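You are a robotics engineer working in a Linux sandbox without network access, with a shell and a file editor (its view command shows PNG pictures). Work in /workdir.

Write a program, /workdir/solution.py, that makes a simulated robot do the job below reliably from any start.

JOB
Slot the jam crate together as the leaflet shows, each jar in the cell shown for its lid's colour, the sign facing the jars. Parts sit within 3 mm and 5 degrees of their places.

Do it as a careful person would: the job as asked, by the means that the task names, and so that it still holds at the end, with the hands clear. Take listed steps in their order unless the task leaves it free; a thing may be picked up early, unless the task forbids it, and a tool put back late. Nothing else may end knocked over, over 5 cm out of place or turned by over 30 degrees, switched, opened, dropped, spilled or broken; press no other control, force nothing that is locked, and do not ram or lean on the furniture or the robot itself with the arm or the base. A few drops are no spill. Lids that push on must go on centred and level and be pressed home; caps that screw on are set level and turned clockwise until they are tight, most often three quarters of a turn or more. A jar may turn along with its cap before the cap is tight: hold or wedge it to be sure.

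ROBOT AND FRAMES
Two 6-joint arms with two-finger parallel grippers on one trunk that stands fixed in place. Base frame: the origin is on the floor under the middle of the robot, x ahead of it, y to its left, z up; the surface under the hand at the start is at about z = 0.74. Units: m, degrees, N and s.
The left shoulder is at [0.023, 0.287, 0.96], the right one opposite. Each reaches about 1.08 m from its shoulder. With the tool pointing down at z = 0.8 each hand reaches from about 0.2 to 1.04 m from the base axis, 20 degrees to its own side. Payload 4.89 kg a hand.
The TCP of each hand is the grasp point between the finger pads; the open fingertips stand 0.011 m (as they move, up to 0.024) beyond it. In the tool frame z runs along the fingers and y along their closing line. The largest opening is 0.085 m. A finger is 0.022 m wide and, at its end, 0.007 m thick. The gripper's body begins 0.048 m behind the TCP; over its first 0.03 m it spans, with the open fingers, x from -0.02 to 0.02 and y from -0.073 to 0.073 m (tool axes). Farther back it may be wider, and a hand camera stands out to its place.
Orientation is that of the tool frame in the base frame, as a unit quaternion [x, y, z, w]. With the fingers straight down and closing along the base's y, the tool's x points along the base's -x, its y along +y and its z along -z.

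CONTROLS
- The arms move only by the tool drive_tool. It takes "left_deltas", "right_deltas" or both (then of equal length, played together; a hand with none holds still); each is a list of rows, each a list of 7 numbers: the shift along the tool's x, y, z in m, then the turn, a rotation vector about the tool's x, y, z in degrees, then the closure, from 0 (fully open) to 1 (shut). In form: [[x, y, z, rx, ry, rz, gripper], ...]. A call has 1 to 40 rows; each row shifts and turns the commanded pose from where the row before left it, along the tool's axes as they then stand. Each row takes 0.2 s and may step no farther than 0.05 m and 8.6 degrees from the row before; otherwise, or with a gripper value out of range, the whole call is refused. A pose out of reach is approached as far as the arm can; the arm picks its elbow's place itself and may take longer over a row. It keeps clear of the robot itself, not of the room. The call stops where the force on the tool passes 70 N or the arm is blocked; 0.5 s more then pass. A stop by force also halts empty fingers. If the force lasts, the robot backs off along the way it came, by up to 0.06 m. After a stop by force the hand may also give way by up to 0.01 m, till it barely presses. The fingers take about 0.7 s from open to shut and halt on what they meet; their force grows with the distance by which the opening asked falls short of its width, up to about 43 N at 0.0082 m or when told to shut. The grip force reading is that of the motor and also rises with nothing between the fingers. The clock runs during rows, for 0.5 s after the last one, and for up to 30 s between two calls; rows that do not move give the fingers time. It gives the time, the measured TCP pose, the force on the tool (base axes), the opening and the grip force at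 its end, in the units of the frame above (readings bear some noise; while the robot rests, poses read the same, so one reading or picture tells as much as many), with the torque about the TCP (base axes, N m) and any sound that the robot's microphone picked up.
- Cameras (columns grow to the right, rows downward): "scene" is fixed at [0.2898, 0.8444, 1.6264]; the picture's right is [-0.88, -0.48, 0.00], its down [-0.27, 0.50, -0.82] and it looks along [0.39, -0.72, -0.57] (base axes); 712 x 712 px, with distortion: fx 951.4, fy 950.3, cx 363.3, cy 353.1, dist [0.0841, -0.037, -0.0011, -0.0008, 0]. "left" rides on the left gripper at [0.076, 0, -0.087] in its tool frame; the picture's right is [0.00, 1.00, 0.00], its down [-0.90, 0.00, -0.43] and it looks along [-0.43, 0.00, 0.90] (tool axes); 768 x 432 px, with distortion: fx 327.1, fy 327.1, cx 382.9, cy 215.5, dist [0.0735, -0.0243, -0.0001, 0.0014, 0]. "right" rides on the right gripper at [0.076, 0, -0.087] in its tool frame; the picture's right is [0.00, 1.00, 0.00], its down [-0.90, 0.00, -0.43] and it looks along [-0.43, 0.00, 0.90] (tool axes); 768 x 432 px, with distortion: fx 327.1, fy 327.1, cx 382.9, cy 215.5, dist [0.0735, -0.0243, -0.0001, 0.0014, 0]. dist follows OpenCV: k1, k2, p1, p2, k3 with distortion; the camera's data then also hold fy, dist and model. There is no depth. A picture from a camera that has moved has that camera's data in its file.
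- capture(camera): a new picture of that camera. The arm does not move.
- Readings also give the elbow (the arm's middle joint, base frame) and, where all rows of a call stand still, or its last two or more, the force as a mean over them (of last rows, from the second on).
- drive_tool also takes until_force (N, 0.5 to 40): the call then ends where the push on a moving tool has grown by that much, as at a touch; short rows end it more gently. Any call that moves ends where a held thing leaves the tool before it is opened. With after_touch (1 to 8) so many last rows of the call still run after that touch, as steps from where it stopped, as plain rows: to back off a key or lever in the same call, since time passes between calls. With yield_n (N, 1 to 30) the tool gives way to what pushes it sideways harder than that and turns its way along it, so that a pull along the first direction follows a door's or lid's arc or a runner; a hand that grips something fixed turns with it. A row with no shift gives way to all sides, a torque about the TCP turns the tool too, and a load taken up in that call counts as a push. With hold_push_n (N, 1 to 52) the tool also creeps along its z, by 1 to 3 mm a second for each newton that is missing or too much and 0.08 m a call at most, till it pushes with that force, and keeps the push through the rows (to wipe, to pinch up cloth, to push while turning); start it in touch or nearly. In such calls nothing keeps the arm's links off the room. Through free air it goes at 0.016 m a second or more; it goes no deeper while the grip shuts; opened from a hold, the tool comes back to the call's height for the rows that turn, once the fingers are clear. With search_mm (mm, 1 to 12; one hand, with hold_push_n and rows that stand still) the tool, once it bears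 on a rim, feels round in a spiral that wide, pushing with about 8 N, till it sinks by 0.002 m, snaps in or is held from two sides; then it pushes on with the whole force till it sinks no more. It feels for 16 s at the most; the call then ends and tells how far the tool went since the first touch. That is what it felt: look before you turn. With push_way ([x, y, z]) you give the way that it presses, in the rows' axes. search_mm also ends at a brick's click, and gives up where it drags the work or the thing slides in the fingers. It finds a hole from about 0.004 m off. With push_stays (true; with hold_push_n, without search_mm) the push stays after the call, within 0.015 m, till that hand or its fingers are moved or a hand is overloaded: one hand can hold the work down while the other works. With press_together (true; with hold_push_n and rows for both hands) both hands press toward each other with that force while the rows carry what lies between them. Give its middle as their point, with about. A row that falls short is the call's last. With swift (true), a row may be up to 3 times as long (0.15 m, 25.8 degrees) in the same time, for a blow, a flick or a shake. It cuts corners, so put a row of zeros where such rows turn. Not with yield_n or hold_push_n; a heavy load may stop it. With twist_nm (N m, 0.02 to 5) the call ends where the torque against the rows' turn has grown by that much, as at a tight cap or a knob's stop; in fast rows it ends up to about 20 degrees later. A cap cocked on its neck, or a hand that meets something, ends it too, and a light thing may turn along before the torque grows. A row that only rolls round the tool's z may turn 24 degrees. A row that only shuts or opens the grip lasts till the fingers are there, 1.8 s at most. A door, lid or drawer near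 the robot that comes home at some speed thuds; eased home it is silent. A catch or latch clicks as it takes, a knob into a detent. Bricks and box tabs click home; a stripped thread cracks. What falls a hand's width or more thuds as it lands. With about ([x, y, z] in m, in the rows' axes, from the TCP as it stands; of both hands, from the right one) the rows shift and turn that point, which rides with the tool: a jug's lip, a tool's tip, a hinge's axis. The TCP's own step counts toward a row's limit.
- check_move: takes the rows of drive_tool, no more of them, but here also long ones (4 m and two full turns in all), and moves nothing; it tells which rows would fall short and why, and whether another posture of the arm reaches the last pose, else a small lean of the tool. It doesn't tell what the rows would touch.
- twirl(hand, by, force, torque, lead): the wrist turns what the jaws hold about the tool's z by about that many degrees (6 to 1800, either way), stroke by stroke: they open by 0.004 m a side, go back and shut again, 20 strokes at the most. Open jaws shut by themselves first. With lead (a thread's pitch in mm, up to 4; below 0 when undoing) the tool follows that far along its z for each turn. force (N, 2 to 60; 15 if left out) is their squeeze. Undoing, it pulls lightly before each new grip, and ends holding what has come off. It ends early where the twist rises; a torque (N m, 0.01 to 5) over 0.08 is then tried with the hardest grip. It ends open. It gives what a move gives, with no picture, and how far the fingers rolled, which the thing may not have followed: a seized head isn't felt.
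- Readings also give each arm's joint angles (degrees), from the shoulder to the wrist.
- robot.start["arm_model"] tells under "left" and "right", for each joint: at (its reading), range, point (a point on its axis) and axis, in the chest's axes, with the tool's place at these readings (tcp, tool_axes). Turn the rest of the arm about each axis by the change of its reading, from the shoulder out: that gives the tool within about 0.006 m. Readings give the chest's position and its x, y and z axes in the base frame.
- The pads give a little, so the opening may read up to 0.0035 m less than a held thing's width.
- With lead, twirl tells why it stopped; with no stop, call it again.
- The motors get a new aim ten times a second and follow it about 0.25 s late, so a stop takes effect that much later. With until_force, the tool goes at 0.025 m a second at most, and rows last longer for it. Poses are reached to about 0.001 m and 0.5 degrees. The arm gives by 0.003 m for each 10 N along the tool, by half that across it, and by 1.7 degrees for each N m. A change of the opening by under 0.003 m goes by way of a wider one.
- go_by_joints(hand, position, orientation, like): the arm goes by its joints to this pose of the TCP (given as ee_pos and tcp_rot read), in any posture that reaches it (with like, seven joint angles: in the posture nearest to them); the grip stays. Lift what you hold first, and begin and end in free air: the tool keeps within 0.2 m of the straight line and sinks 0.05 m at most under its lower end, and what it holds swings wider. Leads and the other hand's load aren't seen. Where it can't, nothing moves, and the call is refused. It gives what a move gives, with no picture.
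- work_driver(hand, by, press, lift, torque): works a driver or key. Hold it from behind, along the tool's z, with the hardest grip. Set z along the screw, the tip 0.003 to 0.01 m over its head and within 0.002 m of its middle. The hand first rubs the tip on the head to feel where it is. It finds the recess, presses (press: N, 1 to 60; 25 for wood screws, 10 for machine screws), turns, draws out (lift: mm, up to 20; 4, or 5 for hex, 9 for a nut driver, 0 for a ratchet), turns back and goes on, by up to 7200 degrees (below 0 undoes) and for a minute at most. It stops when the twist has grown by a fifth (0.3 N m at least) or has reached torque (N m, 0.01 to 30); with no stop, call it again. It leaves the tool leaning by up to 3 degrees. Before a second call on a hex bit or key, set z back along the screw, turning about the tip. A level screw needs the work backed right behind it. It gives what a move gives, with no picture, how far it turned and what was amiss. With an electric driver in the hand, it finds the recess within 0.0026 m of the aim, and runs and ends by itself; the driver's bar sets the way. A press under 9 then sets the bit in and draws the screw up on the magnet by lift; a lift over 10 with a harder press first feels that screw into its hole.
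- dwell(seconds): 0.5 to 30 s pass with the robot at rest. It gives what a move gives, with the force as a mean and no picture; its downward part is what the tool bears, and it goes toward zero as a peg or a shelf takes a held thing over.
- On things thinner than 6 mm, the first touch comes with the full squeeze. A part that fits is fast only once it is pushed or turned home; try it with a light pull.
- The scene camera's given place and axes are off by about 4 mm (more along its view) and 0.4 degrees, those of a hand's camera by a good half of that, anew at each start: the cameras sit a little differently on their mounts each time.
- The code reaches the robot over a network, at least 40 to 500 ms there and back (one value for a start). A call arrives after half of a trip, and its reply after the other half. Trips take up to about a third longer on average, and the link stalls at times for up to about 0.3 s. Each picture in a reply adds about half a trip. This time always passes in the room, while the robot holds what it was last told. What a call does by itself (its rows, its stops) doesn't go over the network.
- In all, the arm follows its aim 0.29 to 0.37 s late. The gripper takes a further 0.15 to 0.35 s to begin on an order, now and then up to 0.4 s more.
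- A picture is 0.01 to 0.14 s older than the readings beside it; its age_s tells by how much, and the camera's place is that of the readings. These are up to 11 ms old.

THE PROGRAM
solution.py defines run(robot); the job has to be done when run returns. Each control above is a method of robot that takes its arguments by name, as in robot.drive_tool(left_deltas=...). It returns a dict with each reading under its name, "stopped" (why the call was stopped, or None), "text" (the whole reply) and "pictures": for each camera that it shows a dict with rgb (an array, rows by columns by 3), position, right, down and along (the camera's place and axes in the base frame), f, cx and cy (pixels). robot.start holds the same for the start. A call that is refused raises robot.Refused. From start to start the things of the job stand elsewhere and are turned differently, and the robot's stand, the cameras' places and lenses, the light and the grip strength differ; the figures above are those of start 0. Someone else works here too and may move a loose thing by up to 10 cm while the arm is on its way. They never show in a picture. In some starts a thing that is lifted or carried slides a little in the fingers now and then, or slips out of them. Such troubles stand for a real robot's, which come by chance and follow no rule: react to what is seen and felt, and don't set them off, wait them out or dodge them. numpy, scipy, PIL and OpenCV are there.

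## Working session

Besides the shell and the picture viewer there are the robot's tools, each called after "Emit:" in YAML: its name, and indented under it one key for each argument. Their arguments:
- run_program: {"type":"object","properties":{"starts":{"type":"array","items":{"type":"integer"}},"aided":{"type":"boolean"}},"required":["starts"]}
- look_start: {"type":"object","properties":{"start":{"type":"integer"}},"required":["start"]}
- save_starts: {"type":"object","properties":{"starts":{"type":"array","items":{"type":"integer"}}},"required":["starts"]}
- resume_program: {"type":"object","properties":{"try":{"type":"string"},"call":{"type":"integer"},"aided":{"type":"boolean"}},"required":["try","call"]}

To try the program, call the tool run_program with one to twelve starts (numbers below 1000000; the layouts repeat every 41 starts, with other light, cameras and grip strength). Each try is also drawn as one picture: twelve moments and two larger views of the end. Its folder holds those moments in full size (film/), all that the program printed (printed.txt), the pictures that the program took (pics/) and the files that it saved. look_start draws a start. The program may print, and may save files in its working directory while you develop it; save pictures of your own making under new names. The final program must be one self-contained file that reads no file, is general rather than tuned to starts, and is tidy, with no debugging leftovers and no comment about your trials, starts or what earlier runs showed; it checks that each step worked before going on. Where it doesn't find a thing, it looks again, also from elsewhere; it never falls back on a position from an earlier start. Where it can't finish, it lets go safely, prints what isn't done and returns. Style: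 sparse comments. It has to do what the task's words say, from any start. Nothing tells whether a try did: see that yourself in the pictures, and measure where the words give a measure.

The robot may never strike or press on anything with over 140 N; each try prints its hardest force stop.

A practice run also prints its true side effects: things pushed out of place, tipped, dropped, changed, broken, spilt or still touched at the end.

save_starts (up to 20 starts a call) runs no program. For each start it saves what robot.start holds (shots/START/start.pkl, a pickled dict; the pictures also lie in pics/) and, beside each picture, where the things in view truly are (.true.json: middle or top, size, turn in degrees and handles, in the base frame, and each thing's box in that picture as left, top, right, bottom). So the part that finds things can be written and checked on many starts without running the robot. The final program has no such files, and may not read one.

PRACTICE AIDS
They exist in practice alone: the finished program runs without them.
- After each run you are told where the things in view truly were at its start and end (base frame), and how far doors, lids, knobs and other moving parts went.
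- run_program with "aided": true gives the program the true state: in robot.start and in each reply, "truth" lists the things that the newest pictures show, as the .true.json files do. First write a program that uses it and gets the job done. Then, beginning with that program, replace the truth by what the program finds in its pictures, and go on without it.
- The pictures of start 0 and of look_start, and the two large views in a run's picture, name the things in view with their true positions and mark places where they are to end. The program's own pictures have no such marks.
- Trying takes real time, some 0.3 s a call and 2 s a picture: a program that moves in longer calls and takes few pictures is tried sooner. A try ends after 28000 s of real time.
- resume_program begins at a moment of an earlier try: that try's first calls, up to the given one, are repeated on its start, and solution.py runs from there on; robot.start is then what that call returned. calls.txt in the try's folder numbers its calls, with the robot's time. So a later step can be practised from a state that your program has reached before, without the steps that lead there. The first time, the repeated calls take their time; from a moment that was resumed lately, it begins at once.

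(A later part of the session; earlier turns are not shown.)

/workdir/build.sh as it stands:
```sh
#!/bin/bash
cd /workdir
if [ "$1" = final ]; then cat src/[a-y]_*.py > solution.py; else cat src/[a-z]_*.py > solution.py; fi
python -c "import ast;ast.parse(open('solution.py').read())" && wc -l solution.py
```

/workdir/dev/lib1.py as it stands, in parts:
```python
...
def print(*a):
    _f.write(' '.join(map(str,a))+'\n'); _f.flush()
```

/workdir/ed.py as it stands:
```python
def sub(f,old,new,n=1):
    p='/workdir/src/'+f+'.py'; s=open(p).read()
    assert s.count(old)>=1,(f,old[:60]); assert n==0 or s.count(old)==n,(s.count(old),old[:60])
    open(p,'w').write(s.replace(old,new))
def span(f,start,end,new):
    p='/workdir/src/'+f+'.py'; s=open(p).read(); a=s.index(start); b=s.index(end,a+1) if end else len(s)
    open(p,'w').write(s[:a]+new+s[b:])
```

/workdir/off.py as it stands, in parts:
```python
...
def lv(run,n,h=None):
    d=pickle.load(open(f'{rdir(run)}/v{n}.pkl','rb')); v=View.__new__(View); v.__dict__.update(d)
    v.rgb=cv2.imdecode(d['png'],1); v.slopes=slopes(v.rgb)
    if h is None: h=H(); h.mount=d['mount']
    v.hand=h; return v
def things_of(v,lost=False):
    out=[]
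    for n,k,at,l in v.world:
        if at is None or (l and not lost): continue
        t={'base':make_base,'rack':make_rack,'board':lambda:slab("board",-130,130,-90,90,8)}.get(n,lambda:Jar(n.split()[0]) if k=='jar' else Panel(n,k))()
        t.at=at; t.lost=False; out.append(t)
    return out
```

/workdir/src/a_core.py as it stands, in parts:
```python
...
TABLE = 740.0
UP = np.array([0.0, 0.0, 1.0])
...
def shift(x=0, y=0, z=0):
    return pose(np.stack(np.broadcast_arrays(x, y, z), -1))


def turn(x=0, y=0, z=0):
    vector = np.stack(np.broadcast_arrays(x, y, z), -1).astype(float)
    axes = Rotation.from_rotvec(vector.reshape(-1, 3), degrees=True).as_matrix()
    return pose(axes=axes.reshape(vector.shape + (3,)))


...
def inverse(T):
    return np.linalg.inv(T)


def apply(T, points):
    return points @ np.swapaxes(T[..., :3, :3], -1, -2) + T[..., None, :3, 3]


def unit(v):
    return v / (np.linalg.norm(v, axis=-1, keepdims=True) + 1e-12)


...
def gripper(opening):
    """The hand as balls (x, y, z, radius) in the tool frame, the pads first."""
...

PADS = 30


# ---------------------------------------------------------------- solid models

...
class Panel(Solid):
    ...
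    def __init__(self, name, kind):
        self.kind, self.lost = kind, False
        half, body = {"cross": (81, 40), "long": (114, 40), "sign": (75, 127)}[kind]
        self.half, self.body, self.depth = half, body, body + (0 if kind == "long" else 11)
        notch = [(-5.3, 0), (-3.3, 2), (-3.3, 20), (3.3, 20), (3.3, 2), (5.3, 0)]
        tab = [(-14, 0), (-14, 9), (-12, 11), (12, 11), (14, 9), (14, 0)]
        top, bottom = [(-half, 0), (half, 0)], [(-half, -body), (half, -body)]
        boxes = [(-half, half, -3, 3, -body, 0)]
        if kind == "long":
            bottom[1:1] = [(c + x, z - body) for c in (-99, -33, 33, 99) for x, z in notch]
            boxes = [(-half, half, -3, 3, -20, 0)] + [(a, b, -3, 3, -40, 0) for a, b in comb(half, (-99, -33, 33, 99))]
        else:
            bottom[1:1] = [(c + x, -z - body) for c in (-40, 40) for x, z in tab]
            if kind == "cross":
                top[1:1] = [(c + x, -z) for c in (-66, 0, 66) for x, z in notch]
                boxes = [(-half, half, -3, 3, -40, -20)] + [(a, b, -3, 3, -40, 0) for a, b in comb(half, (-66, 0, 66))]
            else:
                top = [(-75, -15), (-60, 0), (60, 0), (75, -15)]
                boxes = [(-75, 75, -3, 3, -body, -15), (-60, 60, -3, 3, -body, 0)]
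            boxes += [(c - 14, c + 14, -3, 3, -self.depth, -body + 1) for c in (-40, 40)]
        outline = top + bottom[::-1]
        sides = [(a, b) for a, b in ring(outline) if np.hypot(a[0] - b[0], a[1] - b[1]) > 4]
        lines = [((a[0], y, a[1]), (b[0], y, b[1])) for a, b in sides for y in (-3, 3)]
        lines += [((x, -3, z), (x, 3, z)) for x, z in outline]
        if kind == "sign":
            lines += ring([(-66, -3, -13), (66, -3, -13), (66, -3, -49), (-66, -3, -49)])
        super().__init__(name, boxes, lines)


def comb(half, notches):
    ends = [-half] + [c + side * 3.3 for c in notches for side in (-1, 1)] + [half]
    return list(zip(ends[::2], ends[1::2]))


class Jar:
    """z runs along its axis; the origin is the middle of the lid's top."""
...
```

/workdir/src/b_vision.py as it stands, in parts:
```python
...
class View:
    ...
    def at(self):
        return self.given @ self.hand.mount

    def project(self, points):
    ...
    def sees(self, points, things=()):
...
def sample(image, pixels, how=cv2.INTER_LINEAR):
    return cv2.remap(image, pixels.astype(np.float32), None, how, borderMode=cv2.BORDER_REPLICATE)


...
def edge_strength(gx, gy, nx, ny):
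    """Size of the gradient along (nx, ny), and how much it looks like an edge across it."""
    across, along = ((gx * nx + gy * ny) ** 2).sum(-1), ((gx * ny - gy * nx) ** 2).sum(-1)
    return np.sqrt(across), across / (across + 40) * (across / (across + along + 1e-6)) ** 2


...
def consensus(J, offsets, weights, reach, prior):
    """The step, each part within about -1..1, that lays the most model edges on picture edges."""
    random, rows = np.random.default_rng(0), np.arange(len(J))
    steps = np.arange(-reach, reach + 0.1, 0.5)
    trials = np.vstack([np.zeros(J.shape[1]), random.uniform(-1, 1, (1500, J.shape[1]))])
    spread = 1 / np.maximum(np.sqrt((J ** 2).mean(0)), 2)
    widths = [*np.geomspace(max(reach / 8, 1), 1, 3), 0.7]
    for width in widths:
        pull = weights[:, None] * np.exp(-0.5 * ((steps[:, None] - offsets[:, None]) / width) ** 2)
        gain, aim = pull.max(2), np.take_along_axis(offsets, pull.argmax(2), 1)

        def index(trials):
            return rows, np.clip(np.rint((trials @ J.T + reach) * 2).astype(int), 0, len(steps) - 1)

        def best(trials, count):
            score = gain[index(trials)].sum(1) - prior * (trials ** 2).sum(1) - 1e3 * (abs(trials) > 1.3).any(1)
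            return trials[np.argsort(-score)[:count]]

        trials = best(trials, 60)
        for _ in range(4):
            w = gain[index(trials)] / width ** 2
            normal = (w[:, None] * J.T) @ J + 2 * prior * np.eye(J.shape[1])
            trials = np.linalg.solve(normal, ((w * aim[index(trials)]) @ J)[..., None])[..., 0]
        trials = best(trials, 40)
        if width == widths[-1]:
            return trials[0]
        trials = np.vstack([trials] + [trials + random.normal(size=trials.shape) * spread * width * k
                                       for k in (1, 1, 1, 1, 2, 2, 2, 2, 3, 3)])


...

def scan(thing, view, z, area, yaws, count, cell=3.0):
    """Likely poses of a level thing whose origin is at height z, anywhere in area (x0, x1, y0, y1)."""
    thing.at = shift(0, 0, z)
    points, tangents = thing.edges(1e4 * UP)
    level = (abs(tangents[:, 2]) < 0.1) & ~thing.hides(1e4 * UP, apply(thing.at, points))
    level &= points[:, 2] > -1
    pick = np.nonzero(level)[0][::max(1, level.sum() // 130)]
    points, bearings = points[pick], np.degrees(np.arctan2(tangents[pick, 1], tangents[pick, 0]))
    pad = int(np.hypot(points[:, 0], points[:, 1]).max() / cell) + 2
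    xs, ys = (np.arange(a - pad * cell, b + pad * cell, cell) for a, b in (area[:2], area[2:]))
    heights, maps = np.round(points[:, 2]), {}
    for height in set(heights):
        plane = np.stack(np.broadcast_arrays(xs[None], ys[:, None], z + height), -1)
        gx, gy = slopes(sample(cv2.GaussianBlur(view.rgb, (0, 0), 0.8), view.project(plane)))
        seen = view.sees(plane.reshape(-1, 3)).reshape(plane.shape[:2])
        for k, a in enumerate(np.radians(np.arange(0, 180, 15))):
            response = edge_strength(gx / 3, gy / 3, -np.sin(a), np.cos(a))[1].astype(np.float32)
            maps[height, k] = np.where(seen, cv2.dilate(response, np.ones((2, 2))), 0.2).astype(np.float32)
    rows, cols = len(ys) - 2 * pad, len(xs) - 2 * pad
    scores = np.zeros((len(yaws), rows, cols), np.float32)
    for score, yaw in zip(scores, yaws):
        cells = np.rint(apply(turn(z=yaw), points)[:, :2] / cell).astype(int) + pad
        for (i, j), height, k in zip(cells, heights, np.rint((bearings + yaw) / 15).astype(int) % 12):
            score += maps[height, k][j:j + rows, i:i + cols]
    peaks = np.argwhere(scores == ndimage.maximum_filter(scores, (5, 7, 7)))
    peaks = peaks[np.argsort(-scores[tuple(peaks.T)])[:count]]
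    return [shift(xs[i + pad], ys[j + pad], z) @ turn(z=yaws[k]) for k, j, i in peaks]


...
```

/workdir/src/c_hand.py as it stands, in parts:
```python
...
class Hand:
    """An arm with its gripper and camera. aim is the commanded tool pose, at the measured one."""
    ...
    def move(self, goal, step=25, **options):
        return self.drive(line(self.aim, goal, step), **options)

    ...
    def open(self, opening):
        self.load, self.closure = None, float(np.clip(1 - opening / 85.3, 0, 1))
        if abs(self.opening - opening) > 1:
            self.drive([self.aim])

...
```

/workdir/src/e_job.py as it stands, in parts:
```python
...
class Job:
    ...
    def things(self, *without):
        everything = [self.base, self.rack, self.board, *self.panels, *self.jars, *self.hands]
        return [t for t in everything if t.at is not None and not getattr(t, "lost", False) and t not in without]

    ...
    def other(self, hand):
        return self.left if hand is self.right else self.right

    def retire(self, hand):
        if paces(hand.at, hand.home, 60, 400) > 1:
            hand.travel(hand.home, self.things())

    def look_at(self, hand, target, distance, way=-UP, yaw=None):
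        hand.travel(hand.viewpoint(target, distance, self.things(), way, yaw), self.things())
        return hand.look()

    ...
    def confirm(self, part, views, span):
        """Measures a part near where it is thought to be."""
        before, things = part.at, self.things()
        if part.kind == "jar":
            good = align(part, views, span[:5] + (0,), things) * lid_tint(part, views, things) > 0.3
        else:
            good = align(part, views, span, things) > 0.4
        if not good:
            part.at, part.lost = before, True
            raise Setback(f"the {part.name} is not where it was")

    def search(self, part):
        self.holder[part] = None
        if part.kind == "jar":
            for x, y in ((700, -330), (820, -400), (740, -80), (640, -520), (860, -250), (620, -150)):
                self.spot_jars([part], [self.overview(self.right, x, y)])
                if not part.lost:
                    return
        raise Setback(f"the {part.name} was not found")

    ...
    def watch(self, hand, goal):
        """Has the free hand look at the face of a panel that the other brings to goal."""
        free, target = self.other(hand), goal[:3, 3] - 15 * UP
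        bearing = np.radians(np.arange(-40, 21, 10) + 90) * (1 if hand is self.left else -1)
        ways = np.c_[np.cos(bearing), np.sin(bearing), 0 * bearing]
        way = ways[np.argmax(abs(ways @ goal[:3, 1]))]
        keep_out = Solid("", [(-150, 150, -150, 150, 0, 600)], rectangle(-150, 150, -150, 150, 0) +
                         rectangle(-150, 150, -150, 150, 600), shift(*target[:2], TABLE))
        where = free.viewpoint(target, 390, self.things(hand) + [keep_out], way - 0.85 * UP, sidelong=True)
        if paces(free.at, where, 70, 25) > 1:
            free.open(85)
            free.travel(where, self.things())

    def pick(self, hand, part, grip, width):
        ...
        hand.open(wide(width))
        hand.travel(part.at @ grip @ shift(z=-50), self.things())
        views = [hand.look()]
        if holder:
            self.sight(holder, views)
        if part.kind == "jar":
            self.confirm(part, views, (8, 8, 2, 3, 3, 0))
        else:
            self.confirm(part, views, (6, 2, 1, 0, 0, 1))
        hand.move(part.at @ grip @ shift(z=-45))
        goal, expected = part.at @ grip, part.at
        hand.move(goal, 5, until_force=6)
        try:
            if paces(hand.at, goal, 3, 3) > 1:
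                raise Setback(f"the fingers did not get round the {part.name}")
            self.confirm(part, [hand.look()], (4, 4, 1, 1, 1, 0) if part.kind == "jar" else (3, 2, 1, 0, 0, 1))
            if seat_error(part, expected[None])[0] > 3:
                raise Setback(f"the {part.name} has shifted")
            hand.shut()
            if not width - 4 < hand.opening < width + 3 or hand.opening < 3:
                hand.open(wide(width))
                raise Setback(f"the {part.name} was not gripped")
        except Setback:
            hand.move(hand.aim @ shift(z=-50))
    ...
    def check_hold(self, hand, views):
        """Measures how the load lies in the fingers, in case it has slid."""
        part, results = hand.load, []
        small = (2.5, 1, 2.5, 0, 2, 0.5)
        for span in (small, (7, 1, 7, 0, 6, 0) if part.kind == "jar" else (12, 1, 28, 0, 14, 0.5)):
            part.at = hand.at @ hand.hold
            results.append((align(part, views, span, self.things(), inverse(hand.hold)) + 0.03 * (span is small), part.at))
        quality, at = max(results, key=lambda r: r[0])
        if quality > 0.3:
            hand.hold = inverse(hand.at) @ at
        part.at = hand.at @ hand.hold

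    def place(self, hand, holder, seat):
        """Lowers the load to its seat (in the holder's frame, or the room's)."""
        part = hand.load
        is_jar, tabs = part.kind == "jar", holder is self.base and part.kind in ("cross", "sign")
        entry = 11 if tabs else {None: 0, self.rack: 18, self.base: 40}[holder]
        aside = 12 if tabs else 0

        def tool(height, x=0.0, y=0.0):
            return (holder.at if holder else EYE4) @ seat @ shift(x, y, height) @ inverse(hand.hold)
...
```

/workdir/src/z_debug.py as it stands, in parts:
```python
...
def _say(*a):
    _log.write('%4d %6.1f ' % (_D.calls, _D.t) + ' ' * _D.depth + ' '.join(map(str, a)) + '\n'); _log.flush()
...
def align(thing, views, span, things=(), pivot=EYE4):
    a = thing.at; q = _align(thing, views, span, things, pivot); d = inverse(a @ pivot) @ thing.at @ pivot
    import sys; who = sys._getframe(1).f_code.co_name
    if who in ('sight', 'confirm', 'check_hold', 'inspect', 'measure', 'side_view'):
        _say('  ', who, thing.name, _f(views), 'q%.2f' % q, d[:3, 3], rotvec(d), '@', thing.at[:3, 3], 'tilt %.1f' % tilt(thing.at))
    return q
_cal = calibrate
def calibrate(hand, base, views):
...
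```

```bash
cd /workdir; cat > e1.py <<'EOF'
from ed import *
sub('a_core','''

PADS = 30
''','')
sub('a_core','''        super().__init__(name, boxes, lines)

''','''        super().__init__(name, boxes, lines)

    def edges(self, eye):
        points, tangents = super().edges(eye)
        edge_on = abs(unit(eye - points)[:, 1]) < 0.15
        keep = ~edge_on | (abs(tangents[:, 2]) < 0.5)
        return points[keep], tangents[keep]

''')
sub('b_vision',''' - prior * (trials ** 2).sum(1) - 1e3 * (abs(trials) > 1.3).any(1)
''',''' - prior * (trials ** 2).sum(1)
''')
sub('b_vision','''            trials = np.linalg.solve(normal, ((w * aim[index(trials)]) @ J)[..., None])[..., 0]
''','''            trials = np.linalg.solve(normal, ((w * aim[index(trials)]) @ J)[..., None])[..., 0].clip(-1.2, 1.2)
''')
sub('b_vision','''def scan(thing''','''def slide(panel, views, reach, things=()):
    """Moves a panel along its length to where its ends and notches show, if that is clearly elsewhere."""
    steps = np.arange(-reach, reach + 0.1, 0.5)
    scores = np.zeros(len(steps))
    for view in views:
        points, tangents = panel.edges(apply(inverse(panel.at), view.at[None, :3, 3])[0])
        keep = (abs(tangents[:, 0]) < 0.5) & ~panel.hides(view.at[:3, 3], apply(panel.at, points))
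        if keep.any():
            places, ahead = (apply(panel.at @ shift(steps), p[keep]) for p in (points, points + tangents))
            pixels = view.project(places)
            nx, ny = np.moveaxis(unit((view.project(ahead) - pixels)[..., None, ::-1] * [1, -1]), -1, 0)
            weight = edge_strength(*(sample(g, pixels) for g in view.slopes), nx, ny)[1]
            seen = view.sees(places.reshape(-1, 3), [t for t in things if t is not panel])
            scores += ((weight - 0.35) * seen.reshape(weight.shape)).sum(1)
    if scores.max() > max(scores[abs(steps) < 1.1].max() + 1.5, 3):
        panel.at = panel.at @ shift(steps[scores.argmax()])


def scan(thing''')
sub('e_job','np.arange(-40, 21, 10) + 90','np.arange(20, 111, 10)')
sub('e_job','''            self.confirm(part, views, (6, 2, 1, 0, 0, 1))
''','''            self.confirm(part, views, (0 if part.kind == "long" else 4, 2, 1, 0, 0, 1))
''')
sub('e_job','''(4, 4, 1, 1, 1, 0) if part.kind == "jar" else (3, 2, 1, 0, 0, 1))''','''(4, 4, 1, 1, 1, 0) if part.kind == "jar" else (0, 2, 1, 0, 0, 1))''')
span('e_job','''        small = (2.5, 1, 2.5, 0, 2, 0.5)''','''    def place(''','''        x = 0 if part.kind == "long" else 1
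        small = (2.5 * x, 1, 2.5, 0, 2, 0.5)
        for span in (small, (7, 1, 7, 0, 6, 0) if part.kind == "jar" else (12 * x, 1, 28, 0, 14, 0.5)):
            part.at = hand.at @ hand.hold
            results.append((align(part, views, span, self.things(), inverse(hand.hold)) + 0.03 * (span is small), part.at))
        quality, part.at = max(results, key=lambda r: r[0])
        if part.kind == "long" and len(views) > 1:
            slide(part, views, 30, self.things())
            quality = align(part, views, (1, 0.5, 1, 0, 1, 0.3), self.things(), inverse(hand.hold))
        if quality > 0.3:
            hand.hold = inverse(hand.at) @ part.at
        part.at = hand.at @ hand.hold

''')
sub('e_job','''        if part.kind == "jar":
            for x, y in ((700, -330)''','''        if part.kind != "jar":
            self.views_round(part.at[:3, 3])
            raise RuntimeError("stop")
        if part.kind == "jar":
            for x, y in ((700, -330)''')
sub('e_job','''    def search(self, part):''','''    def views_round(self, place):
        """Pictures of a place from above and from all sides."""
        hand = self.left if place[1] > -120 else self.right
        target = np.array([*place[:2], TABLE + 25])
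        hand.open(85)
        hand.move(shift(z=max(0, 960 - hand.at[2, 3])) @ hand.aim)
        self.retire(self.other(hand))
        ways = [-UP] + [0.6 * turn(z=bearing)[:3, 0] - UP for bearing in (0, 90, 180, -90)]
        return [self.look_at(hand, target, 370, way) for way in ways]

    def search(self, part):''')
sub('z_debug','''_cal = calibrate''','''_slide = slide
def slide(panel, views, reach, things=()):
    a = panel.at; r = _slide(panel, views, reach, things); _say('   slide', (inverse(a) @ panel.at)[0, 3].round(1)); return r
_cal = calibrate''')
EOF
python e1.py; ./build.sh; cat > t9.py <<'EOF'
from off import *
class HH:
    def __init__(s,at,op): s.at=at; s.balls=gripper(op)
    hides=Hand.hides
for a,b in ((63,64),(65,66),(71,72),(73,74),(75,76),(102,103),(104,105)):
    v,w=lv('010',a),lv('010',b); T=things_of(v); p=[t for t in T if t.name=='side'][0 if a<70 else 1]
    hs=[HH(*v.hands[0])]
    w.given=shift(-.5,-1,-1.3)@w.given
    align(p,[w],(0,1,3,0,2,.5),T+hs)
    a0=p.at; t=time.time(); slide(p,[w],75,T+hs); print(a,(inverse(a0)@p.at)[0,3],time.time()-t)
EOF
python t9.py
```

```text
1434 solution.py
63 0.0 0.16065430641174316
65 0.0 0.1386432647705078
71 18.0 0.1611924171447754
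73 18.00000000000003 0.15217185020446777
75 20.00000000000003 0.13776111602783203
102 37.00000000000003 0.15972423553466797
104 36.499999999999986 0.1513965129852295
```

Emit:
run_program:
  starts: [0,2,3,6,7,8,9,13]
  aided: true

```text
start 0: the program ran to its end; ended at 589 s after 319 calls; force stops 0; side effects: none; picture: runs/011_start0/film.png
truly, at the start (base frame, m): jam crate base middle [0.701, -0.083, 0.746], turned 111.0 degrees; crate end middle [0.674, 0.2, 0.773], turned -90.0 degrees; short divider middle [0.746, 0.2, 0.773], turned -90.0 degrees; short divider middle [0.782, 0.2, 0.773], turned -90.0 degrees; crate end middle [0.71, 0.2, 0.773], turned -90.0 degrees; crate side middle [0.818, 0.2, 0.768], turned -90.0 degrees; long divider middle [0.89, 0.2, 0.768], turned -90.0 degrees; crate side middle [0.854, 0.2, 0.768], turned -90.0 degrees; crate sign middle [0.926, 0.2, 0.817], turned -90.0 degrees; strawberry taster jar middle [0.974, -0.583, 0.778], turned 111.0 degrees; lemon curd taster jar middle [0.634, -0.355, 0.778], turned -139.0 degrees; gooseberry taster jar middle [0.678, -0.497, 0.778], turned -88.0 degrees; bilberry taster jar middle [1.034, -0.366, 0.778], turned 119.0 degrees; damson taster jar middle [0.904, -0.025, 0.778], turned 74.0 degrees; taster jar board middle [0.813, -0.385, 0.744], turned -90.0 degrees; crate panel stand middle [0.8, 0.2, 0.753], turned -90.0 degrees
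truly, at the end (base frame, m): jam crate base middle [0.701, -0.084, 0.746], turned 111.0 degrees; crate end middle [0.676, 0.013, 0.766], turned -159.0 degrees; short divider middle [0.723, -0.11, 0.766], turned -159.0 degrees; short divider middle [0.699, -0.049, 0.766], turned -159.0 degrees; crate end middle [0.747, -0.172, 0.766], turned 21.0 degrees; crate side middle [0.772, -0.055, 0.772], turned -69.0 degrees; long divider middle [0.711, -0.079, 0.772], turned -69.0 degrees; crate side middle [0.65, -0.104, 0.772], turned -69.0 degrees; crate sign middle [0.624, -0.113, 0.81], turned 111.0 degrees; strawberry taster jar middle [0.766, -0.129, 0.79], turned 147.0 degrees; apricot taster jar middle [0.741, -0.067, 0.79], turned 91.0 degrees; lemon curd taster jar middle [0.719, -0.006, 0.79], turned -117.0 degrees; gooseberry taster jar middle [0.705, -0.152, 0.79], turned -51.0 degrees; bilberry taster jar middle [0.682, -0.091, 0.79], turned 155.0 degrees; damson taster jar middle [0.658, -0.029, 0.79], turned 80.0 degrees; orange t-shirt middle [0.72, 0.461, 0.751], its own corners (two of the hem, then the upper outer ends) [[0.84, 0.485, 0.753], [0.838, 0.42, 0.749], [0.752, 0.391, 0.749], [0.753, 0.534, 0.751]], the middle of its top edge [0.845, 0.464, 0.748], 27% lying open
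The crate is assembled and filled.
t 588.9 pics 109 setbacks 0

start 2: the program ran to its end; ended at 698 s after 326 calls; force stops 0; side effects: none; picture: runs/011_start2/film.png
truly, at the start (base frame, m): jam crate base middle [0.823, 0.126, 0.746], turned -92.0 degrees; crate end middle [0.674, 0.4, 0.773], turned -90.0 degrees; short divider middle [0.746, 0.4, 0.773], turned -90.0 degrees; short divider middle [0.782, 0.4, 0.773], turned -90.0 degrees; crate end middle [0.71, 0.4, 0.773], turned -90.0 degrees; crate side middle [0.818, 0.4, 0.768], turned -90.0 degrees; long divider middle [0.89, 0.4, 0.768], turned -90.0 degrees; crate side middle [0.854, 0.4, 0.768], turned -90.0 degrees; crate sign middle [0.926, 0.4, 0.817], turned -90.0 degrees; strawberry taster jar middle [0.889, -0.122, 0.786], turned 92.0 degrees; apricot taster jar middle [0.664, -0.336, 0.778], turned 4.0 degrees; lemon curd taster jar middle [0.889, -0.306, 0.786], turned -140.0 degrees; gooseberry taster jar middle [0.84, -0.412, 0.778], turned 85.0 degrees; bilberry taster jar middle [0.777, -0.105, 0.786], turned -173.0 degrees; damson taster jar middle [0.652, -0.033, 0.778], turned 28.0 degrees; crate panel stand middle [0.8, 0.4, 0.753], turned -90.0 degrees
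truly, at the end (base frame, m): jam crate base middle [0.815, 0.116, 0.746], turned -91.0 degrees; crate end middle [0.806, 0.215, 0.766], turned 179.0 degrees; short divider middle [0.803, 0.083, 0.766], turned 179.0 degrees; short divider middle [0.804, 0.149, 0.766], turned 179.0 degrees; crate end middle [0.802, 0.017, 0.766], turned 179.0 degrees; crate side middle [0.738, 0.117, 0.772], turned -91.0 degrees; long divider middle [0.804, 0.116, 0.772], turned -91.0 degrees; crate side middle [0.87, 0.115, 0.772], turned -91.0 degrees; crate sign middle [0.898, 0.115, 0.81], turned -91.0 degrees; strawberry taster jar middle [0.773, 0.183, 0.79], turned 122.0 degrees; apricot taster jar middle [0.771, 0.117, 0.79], turned 34.0 degrees; lemon curd taster jar middle [0.771, 0.051, 0.79], turned -109.0 degrees; gooseberry taster jar middle [0.837, 0.181, 0.79], turned 129.0 degrees; bilberry taster jar middle [0.837, 0.116, 0.79], turned -159.0 degrees; damson taster jar middle [0.836, 0.05, 0.79], turned 27.0 degrees
The crate is assembled and filled.
t 697.4 pics 110 setbacks 1

start 3: the program ran to its end; ended at 188 s after 68 calls; force stops 0; side effects: none; picture: runs/011_start3/film.png
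truly, at the start (base frame, m): jam crate base middle [0.747, 0.018, 0.746], turned -4.0 degrees; crate end middle [0.724, 0.35, 0.773], turned -90.0 degrees; short divider middle [0.796, 0.35, 0.773], turned -90.0 degrees; short divider middle [0.832, 0.35, 0.773], turned -90.0 degrees; crate end middle [0.76, 0.35, 0.773], turned -90.0 degrees; crate side middle [0.868, 0.35, 0.768], turned -90.0 degrees; long divider middle [0.94, 0.35, 0.768], turned -90.0 degrees; crate side middle [0.904, 0.35, 0.768], turned -90.0 degrees; crate sign middle [0.976, 0.35, 0.817], turned -90.0 degrees; strawberry taster jar middle [0.917, -0.393, 0.782], turned -71.0 degrees; apricot taster jar middle [0.974, 0.074, 0.778], turned -150.0 degrees; lemon curd taster jar middle [0.721, -0.331, 0.778], turned -98.0 degrees; gooseberry taster jar middle [0.864, -0.214, 0.786], turned -108.0 degrees; bilberry taster jar middle [0.81, -0.454, 0.778], turned 118.0 degrees; damson taster jar middle [1.091, -0.294, 0.778], turned 54.0 degrees; taster jar board middle [0.855, -0.24, 0.744], turned -90.0 degrees
truly, at the end (base frame, m): jam crate base middle [0.747, 0.018, 0.746], turned -4.0 degrees; crate end middle [0.647, 0.014, 0.766], turned -94.0 degrees; short divider middle [0.796, 0.35, 0.773], turned -90.0 degrees; short divider middle [0.832, 0.35, 0.773], turned -90.0 degrees; crate end middle [0.76, 0.35, 0.773], turned -90.0 degrees; crate side middle [0.868, 0.35, 0.768], turned -90.0 degrees; long divider middle [0.94, 0.35, 0.768], turned -90.0 degrees; crate side middle [0.904, 0.35, 0.768], turned -90.0 degrees; crate sign middle [0.976, 0.35, 0.817], turned -90.0 degrees; strawberry taster jar middle [0.917, -0.393, 0.782], turned -71.0 degrees; apricot taster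 jar middle [0.974, 0.074, 0.778], turned -150.0 degrees; lemon curd taster jar middle [0.721, -0.331, 0.778], turned -98.0 degrees; gooseberry taster jar middle [0.864, -0.214, 0.786], turned -108.0 degrees; bilberry taster jar middle [0.81, -0.454, 0.778], turned 118.0 degrees; damson taster jar middle [1.091, -0.294, 0.778], turned 54.0 degrees; taster jar board middle [0.855, -0.24, 0.744], turned -90.0 degrees
Not finished: the end could not be put in place (the right hand was held up)
t 188.2 pics 24 setbacks 13

start 6: the program ran to its end; ended at 150 s after 57 calls; force stops 0; side effects: none; picture: runs/011_start6/film.png
truly, at the start (base frame, m): jam crate base middle [0.785, -0.045, 0.746], turned -108.0 degrees; crate end middle [0.674, 0.25, 0.773], turned -90.0 degrees; short divider middle [0.746, 0.25, 0.773], turned -90.0 degrees; short divider middle [0.782, 0.25, 0.773], turned -90.0 degrees; crate end middle [0.71, 0.25, 0.773], turned -90.0 degrees; crate side middle [0.818, 0.25, 0.768], turned -90.0 degrees; long divider middle [0.89, 0.25, 0.768], turned -90.0 degrees; crate side middle [0.854, 0.25, 0.768], turned -90.0 degrees; crate sign middle [0.926, 0.25, 0.817], turned -90.0 degrees; strawberry taster jar middle [0.814, -0.273, 0.786], turned -40.0 degrees; apricot taster jar middle [0.644, -0.25, 0.778], turned 146.0 degrees; lemon curd taster jar middle [0.666, -0.358, 0.778], turned 118.0 degrees; gooseberry taster jar middle [0.858, -0.49, 0.783], turned 44.0 degrees; bilberry taster jar middle [0.773, -0.39, 0.786], turned -166.0 degrees; damson taster jar middle [1.039, -0.387, 0.778], turned 12.0 degrees; taster jar board middle [0.805, -0.34, 0.744], turned -90.0 degrees
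truly, at the end (base frame, m): jam crate base middle [0.785, -0.045, 0.746], turned -108.0 degrees; crate end middle [0.816, 0.06, 0.777], turned -18.0 degrees; short divider middle [0.746, 0.25, 0.773], turned -90.0 degrees; short divider middle [0.782, 0.25, 0.773], turned -90.0 degrees; crate end middle [0.71, 0.25, 0.773], turned -90.0 degrees; crate side middle [0.818, 0.25, 0.768], turned -90.0 degrees; long divider middle [0.89, 0.25, 0.768], turned -90.0 degrees; crate side middle [0.854, 0.25, 0.768], turned -90.0 degrees; crate sign middle [0.926, 0.25, 0.817], turned -90.0 degrees; strawberry taster jar middle [0.814, -0.273, 0.786], turned -40.0 degrees; apricot taster jar middle [0.644, -0.25, 0.778], turned 146.0 degrees; lemon curd taster jar middle [0.666, -0.358, 0.778], turned 118.0 degrees; gooseberry taster jar middle [0.858, -0.49, 0.783], turned 44.0 degrees; bilberry taster jar middle [0.773, -0.39, 0.786], turned -166.0 degrees; damson taster jar middle [1.039, -0.387, 0.778], turned 12.0 degrees; crate panel stand middle [0.8, 0.25, 0.753], turned -90.0 degrees
^^^^^^^
  File "solution.py", line 1356, in run
    job.work()
    ~~~~~~~~^^
  File "solution.py", line 1348, in work
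    self.bring(part, self.base, seats, (lambda hand: self.drag(hand, stand)) if far else None)
    ~~~~~~~~~~^^^^^^^^^^^^^^^^^^^^^^^^^^^^^^^^^^^^^^^^^^^^^^^^^^^^^^^^^^^^^^^^^^^^^^^^^^^^^^^^
  File "solution.py", line 1381, in w
    try: return fn(self, *a, **k)
                ~~^^^^^^^^^^^^^^^
  File "solution.py", line 1285, in bring
    self.search(part)
    ~~~~~~~~~~~^^^^^^
  File "solution.py", line 1381, in w
    try: return fn(self, *a, **k)
                ~~^^^^^^^^^^^^^^^
  File "solution.py", line 1069, in search
    raise RuntimeError("stop")
RuntimeError: stop

t 149.4 pics 23 setbacks 1

start 7: the program ran to its end; ended at 635 s after 319 calls; force stops 0; side effects: none; picture: runs/011_start7/film.png
truly, at the start (base frame, m): jam crate base middle [0.815, 0.052, 0.746], turned -93.0 degrees; crate end middle [0.674, 0.35, 0.773], turned -90.0 degrees; short divider middle [0.746, 0.35, 0.773], turned -90.0 degrees; short divider middle [0.782, 0.35, 0.773], turned -90.0 degrees; crate end middle [0.71, 0.35, 0.773], turned -90.0 degrees; crate side middle [0.818, 0.35, 0.768], turned -90.0 degrees; long divider middle [0.89, 0.35, 0.768], turned -90.0 degrees; crate side middle [0.854, 0.35, 0.768], turned -90.0 degrees; crate sign middle [0.926, 0.35, 0.817], turned -90.0 degrees; strawberry taster jar middle [0.876, -0.338, 0.786], turned -61.0 degrees; apricot taster jar middle [0.718, -0.126, 0.786], turned 166.0 degrees; lemon curd taster jar middle [0.733, -0.244, 0.786], turned 70.0 degrees; bilberry taster jar middle [0.835, -0.149, 0.786], turned -82.0 degrees; damson taster jar middle [0.627, -0.192, 0.778], turned -154.0 degrees; crate panel stand middle [0.8, 0.35, 0.753], turned -90.0 degrees; taster jar board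 middle [0.805, -0.24, 0.744], turned -90.0 degrees
truly, at the end (base frame, m): jam crate base middle [0.815, 0.052, 0.746], turned -93.0 degrees; crate end middle [0.809, 0.151, 0.766], turned 177.0 degrees; short divider middle [0.802, 0.02, 0.766], turned 177.0 degrees; short divider middle [0.805, 0.085, 0.766], turned 177.0 degrees; crate end middle [0.798, -0.046, 0.766], turned 177.0 degrees; crate side middle [0.737, 0.057, 0.772], turned -93.0 degrees; long divider middle [0.803, 0.053, 0.772], turned -93.0 degrees; crate side middle [0.87, 0.049, 0.772], turned -93.0 degrees; crate sign middle [0.897, 0.047, 0.81], turned -93.0 degrees; strawberry taster jar middle [0.776, 0.121, 0.79], turned -34.0 degrees; apricot taster jar middle [0.771, 0.054, 0.79], turned 178.0 degrees; lemon curd taster jar middle [0.768, -0.012, 0.79], turned 82.0 degrees; gooseberry taster jar middle [0.84, 0.116, 0.79], turned 103.0 degrees; bilberry taster jar middle [0.836, 0.05, 0.79], turned -70.0 degrees; damson taster jar middle [0.834, -0.016, 0.79], turned -142.0 degrees; orange t-shirt middle [0.721, 0.611, 0.751], its own corners (two of the hem, then the upper outer ends) [[0.84, 0.635, 0.753], [0.838, 0.569, 0.749], [0.752, 0.541, 0.749], [0.753, 0.684, 0.751]], the middle of its top edge [0.846, 0.614, 0.748], 27% lying open
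The crate is assembled and filled.
t 634.5 pics 109 setbacks 0

start 8: the program ran to its end; ended at 94 s after 34 calls; force stops 0; side effects: none; picture: runs/011_start8/film.png
truly, at the start (base frame, m): jam crate base middle [0.883, 0.015, 0.746], turned -89.0 degrees; crate end middle [0.724, 0.3, 0.773], turned -90.0 degrees; short divider middle [0.796, 0.3, 0.773], turned -90.0 degrees; short divider middle [0.832, 0.3, 0.773], turned -90.0 degrees; crate end middle [0.76, 0.3, 0.773], turned -90.0 degrees; crate side middle [0.868, 0.3, 0.768], turned -90.0 degrees; long divider middle [0.94, 0.3, 0.768], turned -90.0 degrees; crate side middle [0.904, 0.3, 0.768], turned -90.0 degrees; crate sign middle [0.976, 0.3, 0.817], turned -90.0 degrees; strawberry taster jar middle [0.676, -0.232, 0.778], turned 136.0 degrees; apricot taster jar middle [0.712, -0.086, 0.778], turned -141.0 degrees; lemon curd taster jar middle [0.963, -0.405, 0.782], turned 166.0 degrees; gooseberry taster jar middle [0.961, -0.507, 0.778], turned -35.0 degrees; bilberry taster jar middle [0.791, -0.349, 0.786], turned -43.0 degrees; damson taster jar middle [0.809, -0.165, 0.786], turned 162.0 degrees; crate panel stand middle [0.85, 0.3, 0.753], turned -90.0 degrees
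truly, at the end (base frame, m): jam crate base middle [0.883, 0.015, 0.746], turned -89.0 degrees; crate end middle [0.724, 0.3, 0.773], turned -90.0 degrees; short divider middle [0.796, 0.3, 0.773], turned -90.0 degrees; short divider middle [0.832, 0.3, 0.773], turned -90.0 degrees; crate end middle [0.76, 0.3, 0.773], turned -90.0 degrees; crate side middle [0.868, 0.3, 0.768], turned -90.0 degrees; long divider middle [0.94, 0.3, 0.768], turned -90.0 degrees; crate side middle [0.904, 0.3, 0.768], turned -90.0 degrees; crate sign middle [0.976, 0.3, 0.817], turned -90.0 degrees; strawberry taster jar middle [0.676, -0.232, 0.778], turned 136.0 degrees; apricot taster jar middle [0.712, -0.086, 0.778], turned -141.0 degrees; lemon curd taster jar middle [0.963, -0.405, 0.782], turned 166.0 degrees; gooseberry taster jar middle [0.961, -0.507, 0.778], turned -35.0 degrees; bilberry taster jar middle [0.791, -0.349, 0.786], turned -43.0 degrees; damson taster jar middle [0.809, -0.165, 0.786], turned 162.0 degrees; crate panel stand middle [0.85, 0.3, 0.753], turned -90.0 degrees
                           ~~~~~~~~~~~~^^^^^
  File "solution.py", line 342, in colours
    return sample(self.rgb, self.project(points).reshape(-1, 1, 2))[:, 0].astype(float)
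           ~~~~~~^^^^^^^^^^^^^^^^^^^^^^^^^^^^^^^^^^^^^^^^^^^^^^^^^^
  File "solution.py", line 352, in sample
    return cv2.remap(image, pixels.astype(np.float32), None, how, borderMode=cv2.BORDER_REPLICATE)
           ~~~~~~~~~^^^^^^^^^^^^^^^^^^^^^^^^^^^^^^^^^^^^^^^^^^^^^^^^^^^^^^^^^^^^^^^^^^^^^^^^^^^^^^
cv2.error: OpenCV(4.12.0) /io/opencv/modules/imgproc/src/imgwarp.cpp:1713: error: (-215:Assertion failed) dst.cols < SHRT_MAX && dst.rows < SHRT_MAX && src.cols < SHRT_MAX && src.rows < SHRT_MAX in function 'remap'


t 93.4 pics 16 setbacks 0

start 9: the program ran to its end; ended at 285 s after 142 calls; force stops 0; side effects: none; picture: runs/011_start9/film.png
truly, at the start (base frame, m): jam crate base middle [0.74, 0.002, 0.746], turned -84.0 degrees; crate end middle [0.724, 0.3, 0.773], turned -90.0 degrees; short divider middle [0.796, 0.3, 0.773], turned -90.0 degrees; short divider middle [0.832, 0.3, 0.773], turned -90.0 degrees; crate end middle [0.76, 0.3, 0.773], turned -90.0 degrees; crate side middle [0.868, 0.3, 0.768], turned -90.0 degrees; long divider middle [0.94, 0.3, 0.768], turned -90.0 degrees; crate side middle [0.904, 0.3, 0.768], turned -90.0 degrees; crate sign middle [0.976, 0.3, 0.817], turned -90.0 degrees; strawberry taster jar middle [0.814, -0.364, 0.786], turned 77.0 degrees; apricot taster jar middle [0.714, -0.205, 0.778], turned -116.0 degrees; lemon curd taster jar middle [0.945, -0.44, 0.782], turned 178.0 degrees; gooseberry taster jar middle [0.688, -0.387, 0.778], turned 14.0 degrees; bilberry taster jar middle [0.823, -0.248, 0.786], turned 139.0 degrees; damson taster jar middle [1.085, -0.371, 0.778], turned 105.0 degrees
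truly, at the end (base frame, m): jam crate base middle [0.74, 0.002, 0.746], turned -84.0 degrees; crate end middle [0.718, 0.099, 0.766], turned -174.0 degrees; short divider middle [0.732, -0.032, 0.766], turned -174.0 degrees; short divider middle [0.725, 0.034, 0.766], turned -174.0 degrees; crate end middle [0.738, -0.097, 0.766], turned -174.0 degrees; crate side middle [0.867, 0.3, 0.768], turned -90.0 degrees; long divider middle [0.939, 0.3, 0.768], turned -90.0 degrees; crate side middle [0.903, 0.3, 0.768], turned -90.0 degrees; crate sign middle [0.972, 0.3, 0.817], turned -90.0 degrees; strawberry taster jar middle [0.814, -0.364, 0.786], turned 77.0 degrees; apricot taster jar middle [0.714, -0.205, 0.778], turned -116.0 degrees; lemon curd taster jar middle [0.945, -0.44, 0.782], turned 178.0 degrees; gooseberry taster jar middle [0.688, -0.387, 0.778], turned 14.0 degrees; bilberry taster jar middle [0.823, -0.248, 0.786], turned 139.0 degrees; damson taster jar middle [1.085, -0.371, 0.778], turned 105.0 degrees; orange t-shirt middle [0.771, 0.561, 0.751], its own corners (two of the hem, then the upper outer ends) [[0.89, 0.585, 0.753], [0.888, 0.519, 0.749], [0.802, 0.491, 0.749], [0.803, 0.634, 0.751]], the middle of its top edge [0.896, 0.564, 0.748], 27% lying open
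 in run
    try: _run(_R(robot))
         ~~~~^^^^^^^^^^^
  File "solution.py", line 1356, in run
    job.work()
    ~~~~~~~~^^
  File "solution.py", line 1346, in work
    self.bring(sign, self.rack, shift(0, SLOTS[0], sign.depth)[None])
    ~~~~~~~~~~^^^^^^^^^^^^^^^^^^^^^^^^^^^^^^^^^^^^^^^^^^^^^^^^^^^^^^^
  File "solution.py", line 1381, in w
    try: return fn(self, *a, **k)
                ~~^^^^^^^^^^^^^^^
  File "solution.py", line 1285, in bring
    self.search(part)
    ~~~~~~~~~~~^^^^^^
  File "solution.py", line 1381, in w
    try: return fn(self, *a, **k)
                ~~^^^^^^^^^^^^^^^
  File "solution.py", line 1069, in search
    raise RuntimeError("stop")
RuntimeError: stop

t 284.2 pics 55 setbacks 2

start 13: the program ran to its end; ended at 97 s after 38 calls; force stops 0; side effects: none; picture: runs/011_start13/film.png
truly, at the start (base frame, m): jam crate base middle [0.896, -0.064, 0.746], turned -83.0 degrees; crate end middle [0.725, 0.229, 0.773], turned -90.0 degrees; short divider middle [0.797, 0.229, 0.773], turned -90.0 degrees; short divider middle [0.833, 0.23, 0.773], turned -90.0 degrees; crate end middle [0.761, 0.229, 0.773], turned -90.0 degrees; crate side middle [0.869, 0.23, 0.768], turned -90.0 degrees; long divider middle [0.941, 0.23, 0.768], turned -90.0 degrees; crate side middle [0.905, 0.23, 0.768], turned -90.0 degrees; crate sign middle [0.977, 0.23, 0.817], turned -90.0 degrees; strawberry taster jar middle [0.716, -0.244, 0.778], turned 9.0 degrees; apricot taster jar middle [0.665, -0.099, 0.778], turned -147.0 degrees; lemon curd taster jar middle [1.012, -0.568, 0.778], turned 62.0 degrees; gooseberry taster jar middle [0.93, -0.397, 0.786], turned 122.0 degrees; bilberry taster jar middle [0.684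, -0.477, 0.778], turned 123.0 degrees; damson taster jar middle [0.945, -0.305, 0.786], turned 139.0 degrees; taster jar board middle [0.859, -0.394, 0.744], turned -89.0 degrees
truly, at the end (base frame, m): jam crate base middle [0.896, -0.064, 0.746], turned -83.0 degrees; crate end middle [0.725, 0.229, 0.773], turned -90.0 degrees; short divider middle [0.797, 0.229, 0.773], turned -90.0 degrees; short divider middle [0.833, 0.23, 0.773], turned -90.0 degrees; crate end middle [0.761, 0.229, 0.773], turned -90.0 degrees; crate side middle [0.869, 0.23, 0.768], turned -90.0 degrees; long divider middle [0.941, 0.23, 0.768], turned -90.0 degrees; crate side middle [0.905, 0.23, 0.768], turned -90.0 degrees; crate sign middle [0.977, 0.23, 0.817], turned -90.0 degrees; strawberry taster jar middle [0.716, -0.244, 0.778], turned 9.0 degrees; apricot taster jar middle [0.665, -0.099, 0.778], turned -147.0 degrees; lemon curd taster jar middle [1.012, -0.568, 0.778], turned 62.0 degrees; gooseberry taster jar middle [0.93, -0.397, 0.786], turned 122.0 degrees; bilberry taster jar middle [0.684, -0.477, 0.778], turned 123.0 degrees; damson taster jar middle [0.945, -0.305, 0.786], turned 139.0 degrees; jam crate leaflet middle [1.135, -0.08, 0.873], turned -93.0 degrees
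                           ~~~~~~~~~~~~^^^^^
  File "solution.py", line 342, in colours
    return sample(self.rgb, self.project(points).reshape(-1, 1, 2))[:, 0].astype(float)
           ~~~~~~^^^^^^^^^^^^^^^^^^^^^^^^^^^^^^^^^^^^^^^^^^^^^^^^^^
  File "solution.py", line 352, in sample
    return cv2.remap(image, pixels.astype(np.float32), None, how, borderMode=cv2.BORDER_REPLICATE)
           ~~~~~~~~~^^^^^^^^^^^^^^^^^^^^^^^^^^^^^^^^^^^^^^^^^^^^^^^^^^^^^^^^^^^^^^^^^^^^^^^^^^^^^^
cv2.error: OpenCV(4.12.0) /io/opencv/modules/imgproc/src/imgwarp.cpp:1713: error: (-215:Assertion failed) dst.cols < SHRT_MAX && dst.rows < SHRT_MAX && src.cols < SHRT_MAX && src.rows < SHRT_MAX in function 'remap'


t 97.1 pics 18 setbacks 0
```

```bash
cd /workdir; grep -B12 -A6 -m2 SETBACK runs/011_start3/log.txt | cut -c1-190; tail -5 runs/011_start3/calls.txt | cut -c1-400; echo; grep -B16 -A3 SETBACK runs/011_start6/log.txt | cut -c1-190; echo; grep -B10 -A3 SETBACK runs/011_start9/log.txt | cut -c1-190;  echo; grep -B6 -A6 SETBACK runs/011_start2/log.txt | cut -c1-190
```

```text
  49  131.7       side_view base [v21] q0.74 [-0.9  0.6  1.2] [0.  0.  0.5] @ [744.9   8.  753.2] tilt 0.0
  49  131.7       check_hold end [v20,v21] q0.71 [ 0.  0. -0.] [ 0.  -0.1  0. ] @ [659.2  14.3 808.7] tilt 0.2
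  49  131.7       check_hold end [v20,v21] q0.71 [ 0.  0. -0.] [-0.  -0.1  0. ] @ [659.2  14.3 808.7] tilt 0.2
  51  138.3       drive left 13 {'until_force': 5} [647.2  15.1 780.9] F [-0.3, 0.3, 1.4] w 0.0059 stopped in row 13 (left hand): the force on the tool changed by as muc
  52  140.6       drive left 8 {'until_force': 12} [647.3  15.  780.9] F [0.4, 0.0, 1.3] w 0.0059 stopped in row 7 (left hand): the force on the tool changed by as much
  52  140.6   release left hand base <[647.   14.3 792. ] [ -0.  -0. -94.]>
  55  144.5       sight base [v22] q0.77 [0.1 0.1 0. ] [ 0.  0. -0.] @ [745.9   7.3 752. ] tilt 0.0
  56  144.5       side_view base [v23] q0.72 [-0.5  0.7  0.7] [0.  0.  0.4] @ [745.4   8.1 752.7] tilt 0.0
  56  144.5       confirm end [v22,v23] q0.77 [-0.1  0.  -0. ] [-0.7 -0.1 -0. ] @ [647.1  14.5 792. ] tilt 0.8
  56  144.5 bring end base A(2, 4, 4) None
  56  144.5  step end base A(2, 4, 4) False None
  56  144.5   watch left hand <[844.6   0.3 792. ] [ 0.   0.  85.9]>
  57  150.0    SETBACK the right hand was held up
  57  150.0  step end base A(2, 4, 4) False None
  57  150.0   watch left hand <[844.6   0.3 792. ] [ 0.   0.  85.9]>
  58  153.4    SETBACK the right hand was held up
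  58  153.4  step end base A(2, 4, 4) False None
  58  153.4   watch left hand <[844.6   0.3 792. ] [ 0.   0.  85.9]>
  59  156.8    SETBACK the right hand was held up
  59  156.8  step end base A(2, 4, 4) False None
  59  156.8   watch left hand <[844.6   0.3 792. ] [ 0.   0.  85.9]>
  60  160.5    SETBACK the right hand was held up
64 174.4 s drive_tool
65 177.8 s drive_tool
66 181.2 s drive_tool
67 184.7 s drive_tool
68 188.2 s drive_tool

   0    0.0 survey
   5   18.0  tune left hand
  15   41.1   calib True [-1.5  0.4 -2.4] [-0.02, 0.34, -0.25] [774.  -42.3 752. ] -107.34 [80, 68, 75, 68, 75]
  15   41.1     sight rack [v0,v1] q0.62 [-0.9  0.1  0. ] [0.  0.  0.4] @ [799.2 249.5 748. ] tilt 0.0
  17   46.4     sight rack [v7] q0.68 [-0.1 -0.   0. ] [ 0.   0.  -0.1] @ [799.2 249.7 748. ] tilt 0.0
  24   62.7  tune right hand
  34   87.8   calib True [ 0.9 -2.3  1.3] [-0.21, 0.19, -0.22] [774.7 -41.8 752. ] -107.53 [82, 76, 72, 75, 77]
  34   87.8 bring end base A(2, 4, 4) fn
  34   87.8  step end base A(2, 4, 4) False fn
  34   87.8   watch left hand <[804.6  52.6 792. ] [  0.    0.  -17.5]>
  35   97.4   pick left hand end <[  0.   0. -11.] [  0. 180.   0.]> 6.00
  38  103.6       sight rack [v16] q0.74 [-0.3  0.7  0. ] [0. 0. 0.] @ [799.9 249.9 748. ] tilt 0.0
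  38  103.6       confirm end [v16] q0.76 [-0.  0. -0.] [ 0.  0. -0.] @ [673.9 249.5 799. ] tilt 0.0
  40  108.1       drive left 9 {'until_force': 6} [673.8 248.4 788.9] F [0.3, -0.1, -0.3] w 0.0204 
  41  108.1       confirm end [v17] q0.64 [ 0.   0.2 -0. ] [0. 0. 0.] @ [674.1 249.5 799. ] tilt 0.0
  43  111.7   place left hand base <[-99.   0.  40.] [ 0.  0. 90.]>
  44  116.4    SETBACK the end slipped out
  44  116.4  search end
  57  149.4 Traceback (most recent call last):
  File "solution.py", line 1432, in run

 117  232.9   release left hand base <[724.5  34.  792. ] [   0.    -0.  -173.9]>
 120  236.4       sight base [v46] q0.64 [0.3 0.  0. ] [0.  0.  0.2] @ [728.1   0.9 752. ] tilt 0.0
 121  236.4       side_view base [v47] q0.61 [ 0.7 -0.6 -0.4] [0.  0.  0.1] @ [727.6   0.2 751.6] tilt 0.0
 121  236.4       confirm short divider [v46,v47] q0.74 [-0.2  0.1  0.3] [-1.3  0.  -0. ] @ [724.6  33.7 792.3] tilt 1.3
 121  236.4 bring sign rack A(1, 4, 4)
 121  236.4  step sign rack A(1, 4, 4) False None
 122  242.6   pick left hand sign <[  0.   -8.3 -11.3] [-176.   -0.   -0.]> 6.00
 125  248.4       sight rack [v48] q0.68 [1.5 0.7 0. ] [0.  0.  0.1] @ [848.5 298.3 748. ] tilt 0.0
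 125  248.4       confirm sign [v48] q0.62 [ 0.  -0.2  0.4] [ 0.   0.  -0.1] @ [974.3 299.7 886.4] tilt 0.0
 127  251.7       drive left 9 {'until_force': 6} [964.2 299.7 908.8] F [-0.8, -0.1, 1.0] w 0.0203 stopped in row 5 (left hand): the force on the tool changed by as much
 128  252.9    SETBACK the fingers did not get round the sign
 128  252.9  step sign rack A(1, 4, 4) False None
 128  252.9   pick left hand sign <[  0.   -8.3 -11.3] [-176.   -0.   -0.]> 6.00
 130  255.4       sight rack [v49] q0.61 [-0.2  0.1  0. ] [0. 0. 0.] @ [848.5 298.5 748. ] tilt 0.0
 130  255.4       confirm sign [v49] q0.31 [1.9 1.4 0.6] [0.  0.  0.1] @ [975.8 298.1 886.9] tilt 0.0
 130  255.4    SETBACK the sign is not where it was
 130  255.4  search sign
 142  284.2 Traceback (most recent call last):
  File "solution.py", line 1432, in run

 296  633.1  step sign base A(1, 4, 4) False None
 296  633.1   watch left hand <[898.2 114.3 879. ] [ -0.   -0.  -90.9]>
 298  638.9   pick left hand sign <[  0.   0. -11.] [179.3  -0.   15.7]> 6.00
 301  646.5       sight rack [v101] q0.78 [0.9 0.3 0. ] [0. 0. 0.] @ [796.9 399.3 748. ] tilt 0.0
 301  646.5       confirm sign [v101] q0.87 [1.2 0.  1.4] [ 0.  -0.   0.1] @ [674.8 397.2 890.5] tilt 1.1
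 303  651.2       drive left 9 {'until_force': 6} [673.3 397.9 876.8] F [0.2, -0.2, -0.5] w 0.02 
 304  652.6    SETBACK the fingers did not get round the sign
 304  652.6  step sign base A(1, 4, 4) False None
 304  652.6   watch left hand <[898.2 114.3 879. ] [ -0.   -0.  -90.9]>
 304  652.6   pick left hand sign <[  0.   0. -11.] [179.3  -0.   15.7]> 6.00
 306  654.1       sight rack [v102] q0.78 [-0.   0.3  0. ] [ 0.  0. -0.] @ [797.2 399.3 748. ] tilt 0.0
 306  654.1       confirm sign [v102] q0.88 [0.8 0.  1.2] [ 0. -0.  0.] @ [675.1 396.4 891.7] tilt 1.1
 308  658.6       drive left 9 {'until_force': 6} [674.7 396.9 878.5] F [0.2, -0.7, 0.2] w 0.02 
```

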